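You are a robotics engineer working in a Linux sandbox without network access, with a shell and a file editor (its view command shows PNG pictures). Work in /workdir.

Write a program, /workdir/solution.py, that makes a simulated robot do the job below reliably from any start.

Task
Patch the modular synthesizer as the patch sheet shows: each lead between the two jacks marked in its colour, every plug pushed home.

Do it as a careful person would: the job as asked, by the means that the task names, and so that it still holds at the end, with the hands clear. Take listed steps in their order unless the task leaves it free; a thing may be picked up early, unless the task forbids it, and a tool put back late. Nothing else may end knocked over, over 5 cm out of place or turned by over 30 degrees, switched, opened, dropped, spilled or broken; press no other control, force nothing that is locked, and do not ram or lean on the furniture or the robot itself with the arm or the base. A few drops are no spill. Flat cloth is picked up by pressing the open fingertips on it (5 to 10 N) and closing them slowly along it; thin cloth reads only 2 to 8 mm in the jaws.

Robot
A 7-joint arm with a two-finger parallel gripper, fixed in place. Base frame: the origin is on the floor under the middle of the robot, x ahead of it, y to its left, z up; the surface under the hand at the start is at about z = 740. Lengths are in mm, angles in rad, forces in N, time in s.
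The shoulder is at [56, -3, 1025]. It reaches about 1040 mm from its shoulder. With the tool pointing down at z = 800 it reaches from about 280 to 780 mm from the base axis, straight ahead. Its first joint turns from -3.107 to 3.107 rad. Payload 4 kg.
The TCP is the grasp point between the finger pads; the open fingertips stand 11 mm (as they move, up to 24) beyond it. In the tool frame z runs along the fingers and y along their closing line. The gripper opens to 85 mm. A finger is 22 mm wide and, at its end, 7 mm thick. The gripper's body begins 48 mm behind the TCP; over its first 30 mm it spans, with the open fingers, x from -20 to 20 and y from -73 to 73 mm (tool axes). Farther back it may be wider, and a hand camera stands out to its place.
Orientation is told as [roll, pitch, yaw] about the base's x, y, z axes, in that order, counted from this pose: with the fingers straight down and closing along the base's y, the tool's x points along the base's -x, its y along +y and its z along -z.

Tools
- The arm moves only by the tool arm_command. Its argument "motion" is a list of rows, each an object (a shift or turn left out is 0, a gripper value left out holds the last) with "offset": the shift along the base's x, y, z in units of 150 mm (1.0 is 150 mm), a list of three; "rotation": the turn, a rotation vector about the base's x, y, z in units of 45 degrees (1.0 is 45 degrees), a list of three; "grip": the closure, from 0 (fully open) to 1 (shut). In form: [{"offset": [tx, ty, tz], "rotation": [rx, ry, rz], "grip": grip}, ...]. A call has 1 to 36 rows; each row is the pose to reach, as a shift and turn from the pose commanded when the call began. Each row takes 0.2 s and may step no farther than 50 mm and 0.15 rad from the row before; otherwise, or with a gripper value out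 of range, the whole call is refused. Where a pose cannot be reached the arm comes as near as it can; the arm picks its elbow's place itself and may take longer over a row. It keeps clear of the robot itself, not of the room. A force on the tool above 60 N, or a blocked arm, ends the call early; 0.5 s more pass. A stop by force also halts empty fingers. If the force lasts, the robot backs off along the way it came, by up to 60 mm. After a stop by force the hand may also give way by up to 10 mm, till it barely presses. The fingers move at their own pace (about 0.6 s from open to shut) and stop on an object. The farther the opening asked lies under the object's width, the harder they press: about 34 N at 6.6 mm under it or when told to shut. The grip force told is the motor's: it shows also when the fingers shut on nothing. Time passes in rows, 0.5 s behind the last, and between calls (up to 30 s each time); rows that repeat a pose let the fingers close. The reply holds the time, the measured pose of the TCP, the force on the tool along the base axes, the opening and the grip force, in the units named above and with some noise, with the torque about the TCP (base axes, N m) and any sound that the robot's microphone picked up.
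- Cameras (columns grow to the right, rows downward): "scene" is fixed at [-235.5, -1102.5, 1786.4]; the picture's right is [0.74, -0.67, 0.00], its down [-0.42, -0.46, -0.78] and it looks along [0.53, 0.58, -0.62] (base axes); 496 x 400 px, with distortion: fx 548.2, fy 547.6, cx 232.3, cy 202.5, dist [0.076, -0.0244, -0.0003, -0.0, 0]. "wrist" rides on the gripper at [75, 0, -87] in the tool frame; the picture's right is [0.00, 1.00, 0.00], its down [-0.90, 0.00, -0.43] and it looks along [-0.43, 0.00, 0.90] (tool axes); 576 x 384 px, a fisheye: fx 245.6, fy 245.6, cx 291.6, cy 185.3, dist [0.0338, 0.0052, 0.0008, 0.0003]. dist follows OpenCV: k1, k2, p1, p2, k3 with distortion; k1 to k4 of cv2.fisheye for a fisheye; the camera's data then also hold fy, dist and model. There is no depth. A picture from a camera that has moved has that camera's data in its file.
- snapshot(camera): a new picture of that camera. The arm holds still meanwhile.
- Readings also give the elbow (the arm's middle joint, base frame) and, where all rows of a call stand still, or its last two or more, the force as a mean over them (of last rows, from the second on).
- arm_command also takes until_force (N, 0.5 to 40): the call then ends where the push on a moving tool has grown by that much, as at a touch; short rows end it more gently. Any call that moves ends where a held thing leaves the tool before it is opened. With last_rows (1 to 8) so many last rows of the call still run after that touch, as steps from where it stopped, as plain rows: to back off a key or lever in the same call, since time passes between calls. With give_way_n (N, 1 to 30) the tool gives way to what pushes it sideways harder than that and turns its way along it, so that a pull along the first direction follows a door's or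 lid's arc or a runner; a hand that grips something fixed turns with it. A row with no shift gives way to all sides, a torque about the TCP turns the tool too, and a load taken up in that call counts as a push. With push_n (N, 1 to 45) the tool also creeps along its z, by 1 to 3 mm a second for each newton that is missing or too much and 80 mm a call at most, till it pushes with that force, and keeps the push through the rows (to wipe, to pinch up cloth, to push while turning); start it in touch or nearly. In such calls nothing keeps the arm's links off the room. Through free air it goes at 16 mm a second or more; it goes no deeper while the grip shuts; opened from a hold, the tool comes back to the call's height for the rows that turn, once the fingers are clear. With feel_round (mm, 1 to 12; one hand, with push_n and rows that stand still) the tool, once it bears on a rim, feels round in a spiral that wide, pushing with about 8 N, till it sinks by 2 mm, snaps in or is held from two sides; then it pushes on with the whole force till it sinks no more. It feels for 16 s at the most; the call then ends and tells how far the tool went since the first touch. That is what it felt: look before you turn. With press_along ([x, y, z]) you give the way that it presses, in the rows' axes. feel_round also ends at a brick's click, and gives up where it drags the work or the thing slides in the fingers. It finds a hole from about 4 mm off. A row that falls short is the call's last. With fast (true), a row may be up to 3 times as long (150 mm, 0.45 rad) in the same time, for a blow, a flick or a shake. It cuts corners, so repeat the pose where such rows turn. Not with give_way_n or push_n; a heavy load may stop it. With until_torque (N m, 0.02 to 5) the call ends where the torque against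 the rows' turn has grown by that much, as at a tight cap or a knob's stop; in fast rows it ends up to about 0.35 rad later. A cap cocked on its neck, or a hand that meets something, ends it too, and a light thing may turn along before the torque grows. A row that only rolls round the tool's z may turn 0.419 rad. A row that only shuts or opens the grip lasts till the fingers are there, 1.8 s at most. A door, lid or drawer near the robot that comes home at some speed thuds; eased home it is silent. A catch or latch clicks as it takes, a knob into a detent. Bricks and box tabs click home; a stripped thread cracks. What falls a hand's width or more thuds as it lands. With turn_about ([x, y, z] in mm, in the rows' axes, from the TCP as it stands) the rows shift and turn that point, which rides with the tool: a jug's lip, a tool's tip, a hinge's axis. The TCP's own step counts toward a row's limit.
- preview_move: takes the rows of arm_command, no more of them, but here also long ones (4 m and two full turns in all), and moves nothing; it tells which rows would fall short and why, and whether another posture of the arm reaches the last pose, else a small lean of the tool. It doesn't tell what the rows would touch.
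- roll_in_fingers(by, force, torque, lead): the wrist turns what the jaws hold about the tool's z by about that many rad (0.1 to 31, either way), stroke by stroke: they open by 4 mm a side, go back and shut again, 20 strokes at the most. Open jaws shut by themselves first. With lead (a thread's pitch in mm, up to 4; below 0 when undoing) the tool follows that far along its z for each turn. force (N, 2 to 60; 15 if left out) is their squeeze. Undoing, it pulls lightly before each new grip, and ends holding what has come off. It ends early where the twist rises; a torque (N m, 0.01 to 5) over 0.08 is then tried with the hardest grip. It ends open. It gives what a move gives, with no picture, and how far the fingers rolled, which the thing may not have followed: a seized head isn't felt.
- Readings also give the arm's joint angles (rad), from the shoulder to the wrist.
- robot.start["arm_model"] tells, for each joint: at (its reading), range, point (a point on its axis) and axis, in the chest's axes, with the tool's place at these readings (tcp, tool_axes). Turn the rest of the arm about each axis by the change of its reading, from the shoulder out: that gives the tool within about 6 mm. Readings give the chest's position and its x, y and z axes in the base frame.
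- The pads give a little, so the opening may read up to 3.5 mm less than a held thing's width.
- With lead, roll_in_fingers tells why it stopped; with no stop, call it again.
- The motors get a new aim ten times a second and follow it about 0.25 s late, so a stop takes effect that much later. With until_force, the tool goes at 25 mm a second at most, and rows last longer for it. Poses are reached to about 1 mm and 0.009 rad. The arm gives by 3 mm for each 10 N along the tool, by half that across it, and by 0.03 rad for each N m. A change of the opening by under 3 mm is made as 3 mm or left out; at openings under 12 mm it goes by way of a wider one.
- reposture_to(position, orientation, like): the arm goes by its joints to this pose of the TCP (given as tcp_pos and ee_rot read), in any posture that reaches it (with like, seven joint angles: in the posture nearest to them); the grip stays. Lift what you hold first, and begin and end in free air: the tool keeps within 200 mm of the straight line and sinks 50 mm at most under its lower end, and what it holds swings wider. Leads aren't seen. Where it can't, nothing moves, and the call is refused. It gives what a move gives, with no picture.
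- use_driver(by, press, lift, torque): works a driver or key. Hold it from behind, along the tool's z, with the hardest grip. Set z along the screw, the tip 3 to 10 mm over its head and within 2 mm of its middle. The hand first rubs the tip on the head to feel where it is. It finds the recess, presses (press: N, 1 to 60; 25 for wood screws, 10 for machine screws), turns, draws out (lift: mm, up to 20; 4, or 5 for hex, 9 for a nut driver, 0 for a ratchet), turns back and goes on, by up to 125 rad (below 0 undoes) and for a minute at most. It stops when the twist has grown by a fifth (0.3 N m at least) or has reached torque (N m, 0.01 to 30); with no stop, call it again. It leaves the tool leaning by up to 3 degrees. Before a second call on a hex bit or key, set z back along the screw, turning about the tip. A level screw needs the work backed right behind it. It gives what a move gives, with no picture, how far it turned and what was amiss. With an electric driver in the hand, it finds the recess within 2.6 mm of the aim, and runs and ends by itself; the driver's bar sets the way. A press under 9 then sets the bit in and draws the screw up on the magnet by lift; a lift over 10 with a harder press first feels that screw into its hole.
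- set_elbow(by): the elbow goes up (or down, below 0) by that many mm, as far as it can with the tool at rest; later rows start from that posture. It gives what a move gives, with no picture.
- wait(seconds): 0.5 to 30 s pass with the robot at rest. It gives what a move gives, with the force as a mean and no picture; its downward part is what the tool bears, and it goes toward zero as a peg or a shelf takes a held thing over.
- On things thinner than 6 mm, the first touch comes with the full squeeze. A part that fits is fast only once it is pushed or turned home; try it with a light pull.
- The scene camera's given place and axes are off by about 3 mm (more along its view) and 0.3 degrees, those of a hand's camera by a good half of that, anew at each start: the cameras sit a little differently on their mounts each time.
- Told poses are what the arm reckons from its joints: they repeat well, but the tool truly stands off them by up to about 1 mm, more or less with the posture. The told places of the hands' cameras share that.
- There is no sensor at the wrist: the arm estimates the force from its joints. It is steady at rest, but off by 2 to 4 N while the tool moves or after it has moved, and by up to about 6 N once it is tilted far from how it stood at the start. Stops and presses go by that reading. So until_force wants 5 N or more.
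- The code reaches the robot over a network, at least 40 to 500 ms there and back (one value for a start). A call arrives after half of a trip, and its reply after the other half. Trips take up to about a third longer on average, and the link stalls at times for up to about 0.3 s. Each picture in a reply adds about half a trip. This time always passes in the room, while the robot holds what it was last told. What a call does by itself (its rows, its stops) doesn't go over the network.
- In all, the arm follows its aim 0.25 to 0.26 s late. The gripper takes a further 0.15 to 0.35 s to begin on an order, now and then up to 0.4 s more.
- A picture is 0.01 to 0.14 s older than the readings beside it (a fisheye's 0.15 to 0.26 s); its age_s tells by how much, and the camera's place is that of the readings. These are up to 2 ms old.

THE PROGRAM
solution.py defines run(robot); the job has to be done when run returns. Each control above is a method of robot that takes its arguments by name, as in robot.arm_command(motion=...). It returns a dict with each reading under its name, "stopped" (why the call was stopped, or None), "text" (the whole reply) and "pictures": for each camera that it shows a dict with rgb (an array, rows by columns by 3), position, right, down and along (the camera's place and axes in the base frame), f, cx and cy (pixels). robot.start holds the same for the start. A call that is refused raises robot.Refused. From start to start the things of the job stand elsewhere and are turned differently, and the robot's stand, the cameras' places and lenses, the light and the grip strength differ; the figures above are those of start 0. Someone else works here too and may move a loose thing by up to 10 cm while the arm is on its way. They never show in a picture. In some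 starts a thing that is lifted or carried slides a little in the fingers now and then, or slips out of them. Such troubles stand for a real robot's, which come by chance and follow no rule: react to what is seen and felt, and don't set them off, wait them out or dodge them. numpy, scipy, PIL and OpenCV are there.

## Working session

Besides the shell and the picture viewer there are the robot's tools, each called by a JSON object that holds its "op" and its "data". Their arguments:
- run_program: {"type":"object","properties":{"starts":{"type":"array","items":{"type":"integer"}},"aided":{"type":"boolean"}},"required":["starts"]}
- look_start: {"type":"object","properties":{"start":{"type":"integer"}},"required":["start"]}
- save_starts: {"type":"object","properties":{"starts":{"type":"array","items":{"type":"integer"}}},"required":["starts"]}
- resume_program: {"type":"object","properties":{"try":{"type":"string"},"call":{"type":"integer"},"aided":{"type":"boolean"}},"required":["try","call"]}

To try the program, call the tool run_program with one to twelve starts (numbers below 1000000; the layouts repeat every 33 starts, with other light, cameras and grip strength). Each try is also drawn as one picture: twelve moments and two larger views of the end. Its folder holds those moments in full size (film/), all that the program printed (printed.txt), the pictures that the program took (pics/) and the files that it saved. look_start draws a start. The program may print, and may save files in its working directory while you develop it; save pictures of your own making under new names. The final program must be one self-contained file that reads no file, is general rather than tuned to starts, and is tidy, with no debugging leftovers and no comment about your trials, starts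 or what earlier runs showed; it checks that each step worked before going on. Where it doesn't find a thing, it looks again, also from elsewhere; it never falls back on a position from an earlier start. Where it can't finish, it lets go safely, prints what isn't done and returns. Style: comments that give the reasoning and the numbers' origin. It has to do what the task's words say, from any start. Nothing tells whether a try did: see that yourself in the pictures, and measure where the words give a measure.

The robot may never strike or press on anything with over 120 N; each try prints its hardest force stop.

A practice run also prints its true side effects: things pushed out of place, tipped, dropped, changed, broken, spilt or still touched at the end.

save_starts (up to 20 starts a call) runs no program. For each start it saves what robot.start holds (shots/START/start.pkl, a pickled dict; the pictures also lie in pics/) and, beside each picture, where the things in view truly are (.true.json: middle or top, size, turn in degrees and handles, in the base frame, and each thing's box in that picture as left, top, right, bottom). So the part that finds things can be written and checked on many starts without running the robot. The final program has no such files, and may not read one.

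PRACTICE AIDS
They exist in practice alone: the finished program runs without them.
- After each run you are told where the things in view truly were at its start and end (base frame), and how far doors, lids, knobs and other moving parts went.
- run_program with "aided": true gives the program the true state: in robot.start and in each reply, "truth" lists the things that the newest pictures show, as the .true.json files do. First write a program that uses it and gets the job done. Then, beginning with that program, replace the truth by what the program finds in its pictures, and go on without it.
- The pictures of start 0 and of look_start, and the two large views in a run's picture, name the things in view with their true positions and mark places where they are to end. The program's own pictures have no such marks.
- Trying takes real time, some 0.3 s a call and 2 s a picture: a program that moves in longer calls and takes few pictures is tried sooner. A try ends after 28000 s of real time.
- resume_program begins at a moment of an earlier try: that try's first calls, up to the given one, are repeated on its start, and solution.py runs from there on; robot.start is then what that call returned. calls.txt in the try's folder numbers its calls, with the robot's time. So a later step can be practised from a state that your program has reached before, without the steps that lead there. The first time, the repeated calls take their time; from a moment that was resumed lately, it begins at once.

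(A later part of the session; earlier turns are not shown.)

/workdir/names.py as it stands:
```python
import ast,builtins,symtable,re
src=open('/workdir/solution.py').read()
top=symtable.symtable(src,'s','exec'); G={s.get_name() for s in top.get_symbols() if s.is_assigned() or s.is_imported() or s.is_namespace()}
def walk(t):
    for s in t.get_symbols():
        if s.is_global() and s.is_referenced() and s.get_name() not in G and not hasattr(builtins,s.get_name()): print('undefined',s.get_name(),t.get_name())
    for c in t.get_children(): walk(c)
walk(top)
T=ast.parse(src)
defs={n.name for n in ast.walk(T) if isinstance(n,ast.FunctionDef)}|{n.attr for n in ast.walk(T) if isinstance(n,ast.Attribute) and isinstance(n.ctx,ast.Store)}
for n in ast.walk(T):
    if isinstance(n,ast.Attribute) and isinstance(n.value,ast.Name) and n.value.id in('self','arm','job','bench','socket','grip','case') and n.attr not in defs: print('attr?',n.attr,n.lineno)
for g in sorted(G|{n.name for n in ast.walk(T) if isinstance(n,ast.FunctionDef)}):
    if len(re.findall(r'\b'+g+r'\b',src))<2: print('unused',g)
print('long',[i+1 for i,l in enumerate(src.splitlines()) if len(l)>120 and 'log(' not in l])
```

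View /workdir/v/a.png

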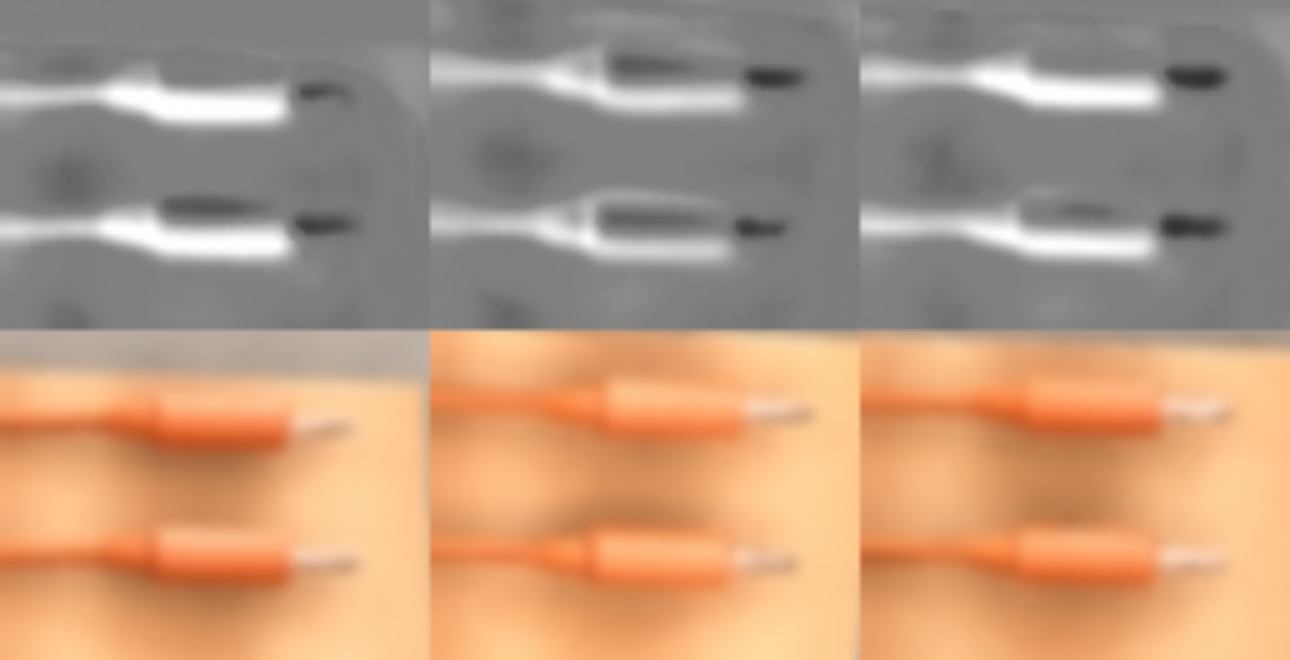

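```bash
cd /workdir && wc -l src/*.py && python3 names.py && cat src/d1_leads.py
```

```text
   12 src/a0_log.py
   57 src/a1_head.py
   46 src/a2_hand.py
   73 src/b1_view.py
   18 src/b2_colour.py
  158 src/c1_case.py
   52 src/c2_sheet.py
  308 src/d1_leads.py
  162 src/e_arm.py
   50 src/f_bench.py
  657 src/g_job.py
 1593 total
unused LOG
unused run
long [7, 8, 1236]
# ---- Finding plugs and cables -------------------------------------------------
MAP_Z = BOARD_Z + PLUG_R        # the height of a plug that lies on its board


def plug_parts(along, across):
    """Cover (0 to 1) of a plug's pin, barrel and tail; `along` counts from the barrel's middle to the pin."""
    def step(inside):
        return 0.5 + 0.5 * np.tanh(inside / 1.4)

    pin = step(2 - abs(across)) * step(PIN / 2 - abs(along - (BARREL + PIN) / 2))
    barrel = step(PLUG_R - abs(across)) * step(BARREL / 2 - abs(along))
    tail = step(np.interp(along, [-26, -14], [2, 4]) - abs(across)) * step(-BARREL / 2 - along)
    return pin, barrel, tail


def barrel_end(view, colour, track, where=True):
    """The row of a track of points at which a barrel's colour ends, or None."""
    way = TINTS[colour] - GREY
    share = ((tint(sample(view.rgb, view.pixel(track))) - GREY) @ way).mean(1) / (way @ way)
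    fall = -np.gradient(blur(share[None], 3)[0]) * where
    return fall.argmax() if fall.max() > 0.02 else None


def mesh(back, front, right, left):
    """(along, across) of a rectangle's points, a millimetre apart."""
    return np.meshgrid(np.arange(back, front + 0.5), np.arange(right, left + 0.5))


class Spot:
    """A barrel's middle with the way of its pin, or a point of a cable with the way to its plug.

    `pitch` counts downward."""

    def __init__(self, middle, heading, pitch=0.0):
        self.middle, self.heading, self.pitch = np.array(middle, float), heading, pitch
        self.axis = np.cos(pitch) * unit(heading) - np.sin(pitch) * UP

    def point(self, along, across=0.0, sight=-UP):
        """Across is to the left, and square to the line of `sight`."""
        along, across = np.broadcast_arrays(along, across)
        left = np.cross(self.axis, sight)
        return self.middle + along[..., None] * self.axis + across[..., None] * left / np.linalg.norm(left)

    def underside(self):
        """Height of a barrel's lowest point."""
        return self.middle[2] - PLUG_R * np.cos(self.pitch) - BARREL / 2 * abs(np.sin(self.pitch))

    def shifted(self, along):
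        return Spot(self.point(along), self.heading, self.pitch)

    def distance(self, point):
        return np.linalg.norm((self.middle - point)[:2])


class Ground:
    """A hand-camera picture laid flat at the height of the plugs, a pixel to the millimetre."""

    def __init__(self, view, centre, half, solids):
        self.eye, self.corner = view.pos, np.asarray(centre)[:2] - half
        x, y = np.meshgrid(*2 * [np.arange(2.0 * half)])
        pixels = view.pixel(np.dstack([x + self.corner[0], y + self.corner[1], np.full_like(x, MAP_Z)]))
        seen = sample(view.clear, pixels)
        self.seen = seen.astype(np.float32)
        for corners in solids:      # where the sight ends on something else than the table
            cv2.fillConvexPoly(seen, cv2.convexHull(self.index(corners).round().astype(np.int32)), 0)
        table = seen > 0
        self.rgb = sample(blur(view.rgb, 0.7), pixels)
        tints = tint(self.rgb)
        greyish = table & (np.linalg.norm(tints - GREY, axis=2) < 0.14)
        if greyish.sum() > 2000:    # the table gives the white balance
            tints -= np.median(tints[greyish], 0) - GREY

        def length(vectors):
            return np.hypot(vectors[..., 0], vectors[..., 1])

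        # Leads are thin, so a wide median gives the surface under them. Under strong colours
        # and off the table, that surface continues its surroundings, and fades to the panel's grey.
        woodiness = (tints - GREY) @ (WOOD - GREY) / np.sum((WOOD - GREY) ** 2)
        plain = table & (length(tints - GREY - np.clip(woodiness, -0.3, 1.6)[..., None] * (WOOD - GREY)) < 0.2)
        weight = plain.astype(np.float32)
        around = (blur(tints * weight[..., None], 6) + 1e-4 * GREY) / (blur(weight, 6)[..., None] + 1e-4)
        filled = np.clip(128.5 + 100 * np.where(plain[..., None], tints, around), 0, 255).astype(np.uint8)
        surface = np.dstack([cv2.medianBlur(filled[..., i].copy(), 31) for i in (0, 1)]).astype(np.float32) / 100 - 1.28

        # Each pixel is that surface blended with one other thing: a lead in its full
        # colour, a lead paled by gloss, or plain table or wood.
        excess = tints - surface

        def misfit(target, most):
            way = np.float32(target) - surface
            share = np.clip(np.einsum("ijk,ijk->ij", excess, way) / (length(way) ** 2 + 1e-6), 0, most)
            return length(excess - share[..., None] * way)

        misfits = {colour: np.minimum(misfit(full, 1.6), misfit(GREY + 0.72 * (full - GREY), 1.2) + 0.02)
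                   for colour, full in TINTS.items()}
        grey = misfit(GREY, 1.15)
        least = np.min([*misfits.values(), grey, misfit(WOOD, 1.15)], 0)

        def share(target, off):
            contrast = np.maximum(length(np.float32(target) - surface), 0.3)
            return self.seen * np.minimum(length(excess) / contrast, 1) * np.exp(-((off - least) / 0.05) ** 2)

        self.share = {colour: share(full, misfits[colour]) for colour, full in TINTS.items()}
        self.metal = share(GREY, grey) * table * (length(surface - np.float32(GREY)) > 0.2)    # pins show on wood

        # Boards are convex, so the hull of their wood also covers leads and glare on them.
        wood = ((blur(woodiness, 1) > 0.35) & table & (np.max(list(self.share.values()), 0) < 0.55)).astype(np.uint8)
        for step, size in ((cv2.MORPH_OPEN, 15), (cv2.MORPH_CLOSE, 25)):
            wood = cv2.morphologyEx(wood, step, disc(size))
        self.board = np.zeros_like(weight)
        for outline in cv2.findContours(wood, cv2.RETR_EXTERNAL, cv2.CHAIN_APPROX_SIMPLE)[0]:
            if cv2.contourArea(outline) > 1500:
                cv2.fillConvexPoly(self.board, cv2.convexHull(outline), 1)

    def index(self, points):
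        """Where the lines of sight through these points meet the map."""
        sight = np.asarray(points) - self.eye
        scale = (MAP_Z - self.eye[2]) / np.minimum(sight[..., 2:], -15)
        return self.eye[:2] - self.corner + scale * sight[..., :2]

    def at(self, layer, points):
        return sample(layer, self.index(points))


class Sight:
    """The leads in space, from the maps of one or more pictures of the table round `centre`."""

    def __init__(self, views, bench, centre, half):
        self.views, self.bench, self.centre, self.half = views, bench, centre, half
        self.grounds = [Ground(view, centre, half + 70, bench.solids()) for view in views]

    def at(self, layers, points):
        return np.array([ground.at(layer, points) for ground, layer in zip(self.grounds, layers)])

    @cached_property
    def tops(self):
        """For each colour, a map (1.5 mm to the pixel) of the greatest height at which all pictures show it."""
        steps = np.arange(-self.half, self.half, 1.5)
        x, y = np.meshgrid(self.centre[0] + steps, self.centre[1] + steps)
        tops = {colour: np.zeros(x.shape, np.float32) for colour in TINTS}
        layers = {colour: [ground.share[colour] + 1 - ground.seen for ground in self.grounds] for colour in TINTS}
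        for z in np.arange(TABLE_Z + 1.5, HIGH_Z + 12, 3):
            where = [np.float32(ground.index(np.dstack([x, y, np.full_like(x, z)]))) for ground in self.grounds]
            seen = sum(sample(ground.seen, xy) for ground, xy in zip(self.grounds, where)) > 1.9
            for colour, top in tops.items():
                shares = [cv2.remap(layer, xy, None, cv2.INTER_LINEAR, borderValue=1)
                          for layer, xy in zip(layers[colour], where)]
                top[seen & (np.min(shares, 0) > 0.42)] = z
        return tops

    def cluttered(self, points, above, colours):
        """Whether a lead of these colours passes over some of these points, higher than `above`."""
        where = ((points - self.centre)[..., :2] + self.half) / 1.5
        return any((sample(self.tops[colour], where.round()) > above).sum() > 6 for colour in colours)

    def on_board(self, points):
        """The share of these points that lie over a board."""
        points = np.array(points) * [1, 1, 0] + BOARD_Z * UP
        return np.median([ground.at(ground.board, points).mean() for ground in self.grounds])

    def level(self, spot):
        return BOARD_Z if self.on_board(spot.point(*mesh(-5, 5, -2, 2))) > 0.5 else TABLE_Z

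    def patches(self, layers, plug, along, across):
        """Each picture's layer round a plug, as if seen square on."""
        return np.array([ground.at(layer, plug.point(along, across, plug.middle - ground.eye))
                         for ground, layer in zip(self.grounds, layers)])

    def plugs(self, colour, heights=(MAP_Z,), pitch=0.0):
        """The loose plugs of this colour, the best match first.

        Medians over the pictures drop what only one of them puts at a place."""
        # A thin lead of a cool colour blurs with wood into the grey of a pin.
        warm = (TINTS[colour] - WOOD) @ (GREY - WOOD) < 0
        layers = [ground.share[colour] - warm * ground.metal for ground in self.grounds]
        steps = np.arange(-self.half, self.half, 2.0)
        box = np.stack(np.meshgrid(self.centre[0] + steps, self.centre[1] + steps, heights), -1)
        blobs = np.median(self.at([blur(layer.clip(0), 3.5) - blur(layer, 9) for layer in layers], box), 0)
        best = blobs.max(2)
        peaks = zip(*np.nonzero((best == cv2.dilate(best, np.ones((9, 9)))) & (best > 0.05)))
        peaks = [box[peak][blobs[peak].argmax()] for peak in sorted(peaks, key=lambda peak: -best[peak])]
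        peaks = [peak for peak in peaks if self.bench.distance(peak) > 6][:25]
        guesses = [guess for peak in peaks for guess in self._guesses(layers, peak)]
        fits, tried = [], []
        self.notes = []
        for _, guess in sorted(guesses, key=lambda guess: -guess[0]):
            guess = Spot(guess.middle, guess.heading, pitch)
            new = all(np.linalg.norm(guess.point(20) - other.point(20)) > 3 for other in tried)
            if new and len(tried) < 8 and self._shows_plug(layers, guess, 0.6):
                tried.append(guess)
                fits.append(self._refine(layers, guess))
        found = []
        for match, plug in sorted(fits, key=lambda fit: -fit[0]):
            ok = self._shows_plug(layers, plug, 1.0)
            self.notes.append((match, *self.last, plug))
            # A plug in the open matches at over 0.8; a near neighbour or a cable across it costs up to 0.2.
            if match > (0.7 if found else 0.6) and ok and all(plug.distance(other.middle) > 12 for other in found):
                found.append(plug)
        return found

    def _shows_plug(self, layers, plug, strictness):
        """A bent cable matches nearly as well. Only at a plug does the colour end,
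        and grow wider than a cable or carry a pin."""
        def fused(along, across):
            return np.median(self.patches(layers, plug, along, across), 0)

        turn = np.linspace(-2, 2, 25)
        beyond = fused(BARREL / 2 + 11 * np.cos(turn), 11 * np.sin(turn)).max()
        tail = fused(*mesh(-36, -24, -7, 7)).clip(0)
        depth, width = np.median(tail.max(0)), np.median(tail.sum(0))
        barrel = np.percentile(fused(*mesh(-11, 11, -7, 7)).clip(0).sum(0), 25)
        front = fused(*mesh(17, 25, -6, 6)).mean(1)
        pin = front[[0, 1, -2, -1]].mean() - front[5:8].mean()
        self.last = (depth, beyond / (depth + 1e-3), barrel, barrel / (width + 1e-3), pin)
        return (depth > 0.25 * strictness and beyond * strictness < 0.6 * depth
                and (barrel > 1.3 * strictness * width or pin > 0.25 * strictness))

    def _guesses(self, layers, near):
        """The level plugs that match best near a point, as (correlation, plug): one by its
        barrel, and one by its pin and tail, since gloss can make a barrel look like wood."""
        pin, barrel, tail = plug_parts(*mesh(-28, 30, -10, 10))
        around = Spot(near, 0).point(*mesh(-60, 60, -60, 60))
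        fused = np.median(self.at(layers, around), 0)
        headings = range(0, 360, 10)
        # Room for a shift of 12 mm back, 22 mm ahead and 6 mm aside.
        turned = [cv2.warpAffine(fused, cv2.getRotationMatrix2D((60, 60), degrees, 1), (121, 121))[44:77, 20:113]
                  for degrees in headings]
        for shape in (barrel + tail, 0.3 * barrel + tail - pin):
            scores = np.array([cv2.matchTemplate(patch, np.float32(shape), cv2.TM_CCOEFF_NORMED) for patch in turned])
            turn, row, col = np.unravel_index(scores.argmax(), scores.shape)
            heading = rad(headings[turn])
            yield scores.max(), Spot(Spot(near, heading).point(col - 12.0, row - 6.0), heading)

    def _refine(self, layers, plug):
        """Fit a plug's place in space to all pictures, as (match, plug).

        Light and gloss shade each part in a way of its own, anew in each picture."""
        along, across = mesh(-28, 30, -10, 10)
        pin, barrel, tail = plug_parts(along, across)
        parts = [np.ones_like(pin), pin, tail, barrel, barrel * across, barrel * across ** 2]
        basis = np.linalg.qr(np.column_stack([part.ravel() for part in parts]))[0]
        level = self.level(plug)

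        def moved(p):
            x, y, turn, z, pitch = np.append(p, [0, 0])[:5]
            return Spot(plug.middle + [x, y, z], wrap(plug.heading + turn / 15), plug.pitch + pitch / 15)

        def misfit(p):
            patches = self.patches(layers, moved(p), along, across).reshape(len(layers), -1)
            patches -= patches.mean(1, keepdims=True)
            patches /= np.linalg.norm(patches, axis=1, keepdims=True) + 1e-3
            # A plug tends to lie level on the surface, and cannot sink into it.
            afloat = moved(p).underside() - level
            habits = [0.06 * np.tanh(afloat / 6), 0.08 * np.clip(afloat + 2, -4, 0), 0.15 * moved(p).pitch]
            return np.append(patches - patches @ basis @ basis.T, habits)

        def slopes(p):
            return np.column_stack([misfit(p + h) - misfit(p - h) for h in 0.5 * np.eye(len(p))])

        # One picture alone tells neither height nor pitch. With more, a second fit starts from the surface.
        solve = partial(least_squares, misfit, jac=slopes, max_nfev=10, xtol=1e-2)
        result = solve(np.zeros(5 if len(layers) > 1 else 3))
        if len(layers) > 1:
            flat = solve([0, 0, 0, level - plug.underside(), 0])
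            result = min(result, flat, key=lambda fit: fit.cost)
        return 1 - np.sum(result.fun[:-3] ** 2) / len(layers), moved(result.x)

    def settled(self, plug):
        """The plug laid level and onto the surface, if it is within the errors of sight of that."""
        # The drooping tail reads as 2.5 degrees of upward pitch.
        pitch = plug.pitch + rad(2.5)
        plug = Spot(plug.middle, plug.heading, pitch if abs(pitch) > rad(6) else 0.0)
        afloat = plug.underside() - self.level(plug)
        return Spot(plug.middle - afloat * (afloat < 5) * UP, plug.heading, plug.pitch)

    def cable(self, colour, plug, length):
        """The plug's cable as far as it shows, a spot every 5 mm.

        The 150 most promising ways are followed at once, so that a hidden
        stretch or a crossing does not lead the search astray."""
        layers = []
        for ground in self.grounds:     # where another lead shows, this one may lie under it
            hidden = 0.4 * blur(np.minimum(sum(ground.share.values()), 0.7), 1.5)
            layers.append(np.log(np.clip(np.maximum(ground.share[colour], hidden), 0.06, 0.7) / 0.06))
        turns = np.array([(0, 0)] + [size * unit(i * np.pi / 4)[:2] for size in (0.12, 0.3, 0.55) for i in range(8)])
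        start = plug.point(-BARREL / 2 - BOOT) + np.array(list(product((-2, 0, 2), repeat=3)))
        paths, ways, scores = start[:, None], np.tile(-plug.axis, (len(start), 1)), np.zeros(len(start))
        for _ in range(int(length / 5)):
            left = np.cross(UP, ways)
            left /= np.linalg.norm(left, axis=1, keepdims=True) + 1e-6
            ways = ways[:, None] + turns @ np.stack([left, np.cross(ways, left)], 1)
            ways /= np.linalg.norm(ways, axis=2, keepdims=True)
            ends = paths[:, -1:] + 5 * ways
            seen = self.at(layers, [ends, ends - 2.5 * ways]).mean((0, 1))
            scores = (scores[:, None] + seen - 1.3 * (turns ** 2).sum(1) - 3 * (ends[..., 2] < TABLE_Z - 2)).ravel()
            ends, ways, best = ends.reshape(-1, 3), ways.reshape(-1, 3), np.argsort(-scores)[:1000]
            cells = np.column_stack([ends[best] / 1.5, 4 * ways[best]]).round()
            best = best[np.sort(np.unique(cells, axis=0, return_index=True)[1])[:150]]
            paths = np.concatenate([paths[best // len(turns)], ends[best, None]], 1)
            ways, scores = ways[best], scores[best]
        path = paths[0]
        shown = np.median(self.at([ground.share[colour] for ground in self.grounds], path), 0) > 0.25
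        path = path[:max(np.argmax(np.cumsum(shown - 0.6)) + 1, 2)]
        back = -np.gradient(blur(path, 1e-3, 1.2), axis=0)
        return [Spot(point, np.arctan2(way[1], way[0]), -np.arctan2(way[2], np.hypot(*way[:2])))
                for point, way in zip(path, back)]
```

```bash
cd /workdir && cat src/a0_log.py src/a1_head.py src/a2_hand.py src/b1_view.py src/b2_colour.py src/e_arm.py src/f_bench.py
```

```text
LOG = []


def log(r):
    if isinstance(r, dict):
        import numpy as np
        r = "   t=%.1f p=%s f=%s w=%.1f j=%s %s %s" % (r["t"], r["tcp_pos"], r["force"], r["grip_width"], np.round(r["joint angles"], 1).tolist(), r["stopped"] or "",
            " ".join(l for l in r["text"].splitlines() if l.split(":")[0] not in ("t", "tcp_pos", "ee_rot", "force", "wrist_torque", "grip_width", "gripper_force", "joint angles", "elbow", "chest position", "chest axes", "stopped") and not l.startswith("joints allow"))[:260])
    with open("log.txt", "a") as f:
        f.write(str(r) + "\n")


from contextlib import suppress
from functools import cached_property, lru_cache, partial
from itertools import combinations, permutations, product

import numpy as np
import cv2
from scipy.optimize import least_squares, linear_sum_assignment
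from scipy.spatial.transform import Rotation

UP = np.array([0.0, 0.0, 1.0])
rad = np.radians

# ---- Dimensions (mm), measured in rectified hand-camera pictures ----------
TABLE_Z, BOARD_Z = 740.0, 748.0
PIN, BARREL, BOOT = 14.0, 28.0, 8.0     # a plug's three parts, from its tip
PLUG_R = 5.5
LEAD = 395.0                            # cable between the two plugs
# Five 64 mm modules; the 15 jacks zigzag between two rows. Jack k (-7..7) is
# k pitches right of the panel's middle, odd ones in the upper row.
JACKS = range(-7, 8)
PITCH = 64.0 / 3
LOW_Z, HIGH_Z, KNOB_Z, CASE_TOP = 810.5, 844.5, 778.0, 885.2
OUTPUT_JACKS = (-7, -6, -5, -2, 0, 1, 4, 7)     # these sit on black labels
CASE_HALF, CASE_DEPTH = 171.0, 130.0


def unit(heading):
    return np.array([np.cos(heading), np.sin(heading), 0.0])


def wrap(angle):
    return (angle + np.pi) % (2 * np.pi) - np.pi


def jack_z(k):
    return HIGH_Z if k % 2 else LOW_Z


def blur(image, sigma, sigma_y=0):
    return cv2.GaussianBlur(image, (0, 0), sigma, sigmaY=sigma_y)


def sample(image, xy, border=cv2.BORDER_CONSTANT):
    """Bilinear look-up at an array of points whose last axis is (x, y)."""
    xy = np.asarray(xy, np.float32)
    flat = xy.reshape(-1, 2)
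    count = len(flat)
    grid = np.resize(flat, (-(-count // 1024), 1024, 2))   # remap limits its sides
    values = cv2.remap(image, grid, None, cv2.INTER_LINEAR, borderMode=border)
    depth = image.shape[2:]
    return values.reshape((-1,) + depth)[:count].reshape(xy.shape[:-1] + depth)


def disc(size):
    return cv2.getStructuringElement(cv2.MORPH_ELLIPSE, (size, size))


# ---- The hand's shape (tool frame) ------------------------------------------
CAMERA_AT = np.array([75.0, 0.0, -87.0])
CAMERA_AXES = np.array([[0, 1, 0], [-0.9026, 0, -0.4305], [-0.4305, 0, 0.9026]]).T
FINGERTIP = 24.5        # beyond the TCP, at openings under 30 mm


def finger_parts(opening):
    """Corners of the convex parts of both fingers and the palm.

    The outlines are those of a parallel linkage with 57 mm links, checked
    against the hand's own image in its camera."""
    gap = opening / 2
    swing = np.arcsin((gap - 4.6) / 57.1)
    tip = FINGERTIP - 57.1 * (1 - np.cos(swing))
    elbow = (30.6 + 31.8 * np.cos(0.59 - swing), -83 + 31.8 * np.sin(0.59 - swing))
    outlines = [
        (11.0, [(gap, tip), (gap + 7, tip), (gap + 12, tip - 13), (gap + 13, tip - 44), (gap, tip - 38)]),
        (13.5, [(gap + 3, tip - 42), (gap + 14, tip - 38), (gap + 31, tip - 46), (gap + 31, tip - 57),
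                (gap + 3, tip - 51)]),
        (13.5, [(gap + 21, tip - 54), (gap + 31, tip - 46), (elbow[0] + 6, elbow[1] + 4),
                (elbow[0] + 6, elbow[1] - 6), (elbow[0] - 6, elbow[1] - 6)]),
        (19.5, [(gap + 2, tip - 40), (gap + 14, tip - 40), (19, -76), (6, -76)]),
        (19.5, [(0, -48), (20, -48), (elbow[0], elbow[1]), (37, -92), (0, -92)])]
    return [np.array([(x, side * y, z) for x in (-half, half) for y, z in outline])
            for half, outline in outlines for side in (-1, 1)]


@lru_cache(maxsize=None)
def hand_cloud(opening):
    """Points on and in the whole hand, for clearance checks."""
    def box(*spans):
        return np.array(list(product(*spans)), float)

    def drum(radius, ends):
        return np.array([radius * unit(angle) + z * UP for angle in rad(np.arange(0, 360, 45)) for z in ends])

    # Camera, its bracket, the module above it, the plug box opposite, palm and wrist.
    parts = finger_parts(opening) + [
        box((58, 100), (-16, 16), (-120, -80)), box((30, 75), (-12, 12), (-125, -100)),
        box((30, 75), (-47, 47), (-175, -138)), box((-58, -35), (-20, 20), (-150, -105)),
        drum(42, (-76, -135)), drum(50, (-135, -210))]
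    steps = np.linspace(0, 1, 6)[:, None]
    points = np.concatenate([a + steps * (b - a) for part in parts for a, b in combinations(part, 2)])
    return points[np.unique((points / 3).round(), axis=0, return_index=True)[1]]


# ---- Pictures ---------------------------------------------------------------
class View:
    """One picture with its lens model and a mask of the pixels that show the room.

    `mount` is how far the hand camera sits off its told place, in its own axes."""

    def __init__(self, picture, opening=85.0, mount=(0, 0, 0)):
        self.rgb = np.asarray(picture["rgb"], np.float32)
        self.pos = np.array(picture["position"], float)
        axes = np.array([picture["right"], picture["down"], picture["along"]], float).T
        u, _, vt = np.linalg.svd(axes)
        self.axes = u @ vt
        self.focal = np.array([picture["f"], picture.get("fy", picture["f"])])
        self.centre = np.array([picture["cx"], picture["cy"]])
        self.fisheye = picture.get("model") == "fisheye"
        # The scene lens's tangential terms stay under 0.2 px and are left out.
        dist = np.array(picture.get("dist", np.zeros(5)), float)
        self.radial = dist[:4] if self.fisheye else np.array([dist[0], dist[1], dist[4], 0])
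        self.grey = np.log(self.rgb.mean(2) + 12)
        rows, cols = self.grey.shape
        self.grid = np.dstack(np.meshgrid(np.arange(cols), np.arange(rows))).astype(float)
        self.clear = np.ones((rows, cols), np.uint8)
        if self.fisheye:
            self.clear[np.linalg.norm(self.grid - self.centre, axis=2) > 1.1 * self.focal[0]] = 0
            self.tool_axes = self.axes @ CAMERA_AXES.T
            self.tcp = self.pos - self.tool_axes @ CAMERA_AT
            self.pos += self.axes @ mount
            for corners in finger_parts(opening):
                outline = self.pixel(self.tcp + corners @ self.tool_axes.T)
                cv2.fillConvexPoly(self.clear, cv2.convexHull(outline.round().astype(np.int32)), 0)
            self.clear = cv2.erode(self.clear, np.ones((7, 7), np.uint8))

    def _stretch(self, r):
        k, r2 = self.radial, r * r
        return 1 + r2 * (k[0] + r2 * (k[1] + r2 * (k[2] + r2 * k[3])))

    def pixel(self, points):
        q = (np.asarray(points, float) - self.pos) @ self.axes
        side = np.hypot(q[..., 0], q[..., 1]) + 1e-9
        angle = np.arctan2(side, q[..., 2])
        r = angle if self.fisheye else np.tan(np.minimum(angle, 0.9))
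        return self.centre + self.focal * q[..., :2] * (r * self._stretch(r) / side)[..., None]

    def ray(self, pixels):
        flat = (np.asarray(pixels, float) - self.centre) / self.focal
        seen = np.linalg.norm(flat, axis=-1) + 1e-9
        r = seen
        for _ in range(6):
            r = seen / self._stretch(r)
        angle = r if self.fisheye else np.arctan(r)
        q = np.concatenate([flat * (np.sin(angle) / seen)[..., None], np.cos(angle)[..., None]], -1)
        return q @ self.axes.T

    def sees(self, points):
        return sample(self.clear, self.pixel(points)) > 0


def fingers_off_centre(views):
    """How far to the right the middle between the wide open fingers shows.

    The hand is symmetric, and a median over several pictures blurs all else."""
    view, grey = views[0], np.median([view.grey for view in views], 0)
    y, z = np.meshgrid(np.arange(30, 65, 0.25), np.arange(-14.0, 9))    # round a fingertip's front face

    def likeness(shift):
        faces = (np.dstack([np.full_like(y, 11), shift + side * y, z]) for side in (-1, 1))
        left, right = (np.gradient(blur(sample(grey, view.pixel(view.tcp + face @ view.tool_axes.T)), 2), axis=1)
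                       for face in faces)
        return np.corrcoef(left.ravel(), right.ravel())[0, 1]

    return max(np.arange(-6, 6.1, 0.25), key=likeness)


# Tints are (log R/G, log B/G), measured on the things themselves in the shade.
TINTS = {"red": (1.0, -0.16), "pink": (0.54, 0.03), "yellow": (0.23, -0.95), "blue": (-0.31, 0.40),
         "orange": (0.62, -0.60), "purple": (0.37, 0.46), "green": (-0.46, -0.44)}
GREY, WOOD = np.array([0.0, -0.03]), np.array([0.25, -0.34])


def tint(rgb):
    level = np.log(rgb + 10)
    return level[..., ::2] - level[..., 1:2]


def off_colour(tints, colour):
    """Distance of tints from a lead's colour, which gloss may pale to about 60 %."""
    way = TINTS[colour] - GREY
    depth = np.clip((tints - GREY) @ way / (way @ way), 0.6, 1.4)
    return np.linalg.norm(tints - GREY - depth[..., None] * way, axis=-1)


# ---- Moving the arm -------------------------------------------------------------
HAND_DOWN = np.diag([-1.0, 1.0, -1.0])      # the tool's axes where ee_rot reads zero
WRIST_BACK = 309.5                          # TCP to wrist centre, from the arm's model


class Trouble(Exception):
    """A step did not go as planned; the caller makes the hand safe and tries anew."""


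class Pose:
    """The hand, told by the middle of its fingertips.

    The fingers close across `heading`, and the camera is on that side. `tilt`
    leans the wrist back from it; `roll` leans the wrist to the right."""

    def __init__(self, tips, heading, tilt=0.0, roll=0.0):
        self.tips, self.heading, self.tilt, self.roll = np.array(tips, float), heading, tilt, roll
        self.axes = Rotation.from_euler("ZXY", [heading, roll, -tilt]).as_matrix() @ np.diag([1.0, -1, -1])
        self.tcp = self.tips - FINGERTIP * self.axes[:, 2]
        self.wrist = self.tcp - WRIST_BACK * self.axes[:, 2]

    @classmethod
    def of_tool(cls, tcp, axes):
        heading, roll, lift = Rotation.from_matrix(axes @ np.diag([1.0, -1, -1])).as_euler("ZXY")
        return cls(tcp + FINGERTIP * axes[:, 2], heading, -lift, roll)

    @classmethod
    def placing(cls, tool_point, target, heading, tilt=0.0, roll=0.0):
        """The pose that brings a point of the tool frame to `target`."""
        pose = cls(np.zeros(3), heading, tilt, roll)
        return pose.shifted(target - pose.point(tool_point))

    def point(self, tool_points):
        return self.tcp + np.asarray(tool_points) @ self.axes.T

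    def shifted(self, by):
        return Pose(self.tips + by, self.heading, self.tilt, self.roll)

    def raised(self, by):
        """Higher by so much, along the way in which the hand is rolled."""
        return self.shifted(by * (UP + np.tan(self.roll) * unit(self.heading - np.pi / 2)))

    def at_height(self, z):
        return self.raised(z - self.tips[2])


class Arm:
    def __init__(self, robot):
        self.robot = robot
        self.opening = 85.0
        self.mount = np.zeros(3)
        self._read(robot.start)
        self.aim = self.pose
        model = robot.start["arm_model"]
        self.shoulder = np.array(robot.start["chest position"]) + [*model["point"][0][:2], 0]

    def _read(self, reply):
        self.reply = reply
        axes = Rotation.from_euler("xyz", reply["ee_rot"]).as_matrix() @ HAND_DOWN
        self.pose = Pose.of_tool(np.array(reply["tcp_pos"], float), axes)
        self.force = np.array(reply["force"], float)
        self.width = reply["grip_width"]
        self.joints = reply["joint angles"]
        log(reply)
        self.heard = " ".join(line for line in reply["text"].splitlines() if line.startswith("heard"))

    def _call(self, control, **arguments):
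        try:
            self._read(getattr(self.robot, control)(**arguments))
        except self.robot.Refused as refusal:
            self.aim = self.pose
            raise Trouble(f"the robot refused a move: {refusal}") from None

    def bearing(self, point):
        return np.arctan2(*(np.asarray(point) - self.shoulder)[1::-1])

    def twist(self, pose):
        """About how far the last joint is turned from its middle at this pose."""
        return wrap(pose.heading - self.bearing(pose.wrist))

    def reaches(self, pose):
        # Links of 421 and 314 mm span 243 to 735 mm within the elbow's range;
        # the last joint ends at 175 degrees. Each bound keeps a margin.
        span = np.linalg.norm(pose.wrist - self.shoulder)
        return 256 < span < 724 and abs(self.twist(pose)) < rad(160)

    def elbow_out(self, pose):
        """With the wrist nearer than a forearm to the point above the shoulder, the elbow flips."""
        return np.linalg.norm(pose.wrist - self.shoulder - 421 * UP) > 330

    def within_reach(self, pose):
        """The pose, shifted on its level where the arm would be overstretched or fold into itself."""
        span = pose.wrist - self.shoulder
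        out = np.linalg.norm(span[:2])
        near, far = np.sqrt(np.maximum(np.array([254, 726]) ** 2 - span[2] ** 2, 150 ** 2))
        return pose.shifted((np.clip(out, near, far) - out) * unit(self.bearing(pose.wrist)))

    def route(self, waypoints, step):
        """Poses at most `step` mm and 0.12 rad apart; the last joint never wraps round."""
        def numbers(pose):
            return np.array([*pose.tips, self.bearing(pose.wrist) + self.twist(pose), pose.tilt, pose.roll])

        poses, last = [self.aim], numbers(self.aim)
        for waypoint in waypoints:
            change = numbers(waypoint) - last
            turn = np.abs(change[3:]).sum()
            count = int(max(1, np.ceil((np.linalg.norm(change[:3]) + FINGERTIP * turn) / step), np.ceil(turn / 0.12)))
            for p in last + np.outer(np.arange(1, count + 1) / count, change):
                pose = self.within_reach(Pose(p[:3], *p[3:]))
                # Keeping within reach can stretch a step beyond what a row may take.
                jump = pose.tcp - poses[-1].tcp
                parts = int(np.linalg.norm(jump) / 48) + 1
                poses += [pose.shifted(-jump * left / parts) for left in reversed(range(parts))]
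            last = last + change
        return poses[1:]

    def move(self, *waypoints, step=40.0, opening=None, hold=0, **options):
        """Go through the waypoints; returns why the robot stopped early, if an option let it."""
        if opening is not None:
            self.opening = opening
        poses = self.route(waypoints or [self.aim], step)
        poses += poses[-1:] * hold
        while poses:
            rows, start = [], self.aim
            while poses and len(rows) < 36:
                turn = Rotation.from_matrix(poses[0].axes @ start.axes.T).as_rotvec()
                if np.linalg.norm(turn) > 2.8:      # a rotation vector jumps at half a turn
                    break
                self.aim = poses.pop(0)
                rows.append({"offset": ((self.aim.tcp - start.tcp) / 150).tolist(),
                             "rotation": (turn / (np.pi / 4)).tolist(), "grip": 1 - self.opening / 85})
            self._call("arm_command", motion=rows, **options)
            stopped = self.reply["stopped"]
            short = np.linalg.norm(self.pose.tips - self.aim.tips) > 16
            if stopped or short or "push_n" in options:
                self.aim = self.pose
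            if stopped and ("limit" in stopped or "blocked" in stopped or not options):
                raise Trouble(stopped)
            if stopped or "push_n" in options:
                return stopped
            if short:
                raise Trouble("the arm fell short of its aim")
        return None

    def unwind(self, pose):
        """Go by the joints to `pose`, elbow up and the last joint near its middle."""
        bearing = self.bearing(pose.wrist)
        like = [bearing, 0.3, 0.0, 1.7, 0.0, 1.1, self.twist(pose)]
        orientation = Rotation.from_matrix(pose.axes @ HAND_DOWN).as_euler("xyz")
        self._call("reposture_to", position=pose.tcp.tolist(), orientation=orientation.tolist(),
                   like=[float(angle) for angle in like])
        self.aim = self.pose

    def look(self, camera="wrist"):
        view = View(self.robot.snapshot(camera=camera)["pictures"][camera], self.width, self.mount)
        if view.fisheye:
            # At rest in free air, the hand is where it was told to be: renew the
            # book-keeping of the commanded pose, which each stop blurs a little.
            self.aim = self.pose = Pose.of_tool(view.tcp, view.tool_axes)
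        return view


# ---- What stands on the table ---------------------------------------------------
class Bench:
    def __init__(self):
        self.case = self.sheet = None
        self.plugged = {}       # jack: colour

    def blocks(self):
        """Everything tall, as boxes (frame, low corner, high corner)."""
        blocks = [(self.case, (-CASE_HALF, -CASE_DEPTH, TABLE_Z), (CASE_HALF, 0, CASE_TOP)),
                  (self.case, (-153, 0, KNOB_Z - 10), (153, 16, KNOB_Z + 10))]
        blocks += [(self.case, (k * PITCH - PLUG_R, 0, jack_z(k) - PLUG_R),
                    (k * PITCH + PLUG_R, BARREL + 2 * BOOT, jack_z(k) + PLUG_R)) for k in self.plugged]
        if self.sheet:
            blocks.append((self.sheet, (-SHEET_HALF, -30, TABLE_Z), (SHEET_HALF, 0, SHEET_TOP)))
        return blocks

    def solids(self):
        """Corners of what hides the ground, 5 mm wider for the errors of sight, and of the floor."""
        solids = [frame.point(*np.array(list(product(*zip(np.subtract(low, 5), np.add(high, 5))))).T)
                  for frame, low, high in self.blocks()]
        return solids + [self.case.point(*np.array(list(product((-2000, 2000), (TABLE_FRONT, 2000), [BOARD_Z]))).T)]

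    def distance(self, points):
        """How near the nearest of these points comes to anything tall."""
        gaps = []
        for frame, low, high in self.blocks():
            local = frame.local(np.atleast_2d(points))
            gaps.append(np.square(np.clip(local, low, high) - local).sum(1).min() ** 0.5)
        return min(gaps)

    def clearance(self, pose, opening):
        return self.distance(pose.point(hand_cloud(opening))) if self.distance(pose.tcp) < 230 else np.inf

    def find_case(self, view):
        """Search a whole picture for the panel; true where it is found."""
        score, face = sweep(view, PANEL, np.zeros(3), rad(np.arange(-75, 76, 3)), np.arange(330, 850, 5))
        return self.track_case(view, face)

    def track_case(self, view, near=None):
        """Renew the case's place from a picture; true where the panel matches."""
        leads = np.linalg.norm(tint(blur(view.rgb, 1)) - GREY, axis=2) > 0.42
        usable = cv2.dilate(leads.astype(np.uint8), np.ones((5, 5))) == 0 if view.fisheye else None
        score, face = align(view, PANEL, near or self.case, 165, 792, CASE_TOP + 4, usable,
                            (3.0, 1.5, 0.7) if view.fisheye else (1.5, 0.7))
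        log(f"case {score:.2f} {face.xy.round(1)} {np.degrees(face.heading):.2f}")
        if score > 0.62:
            self.case = face
        return score > 0.62
```

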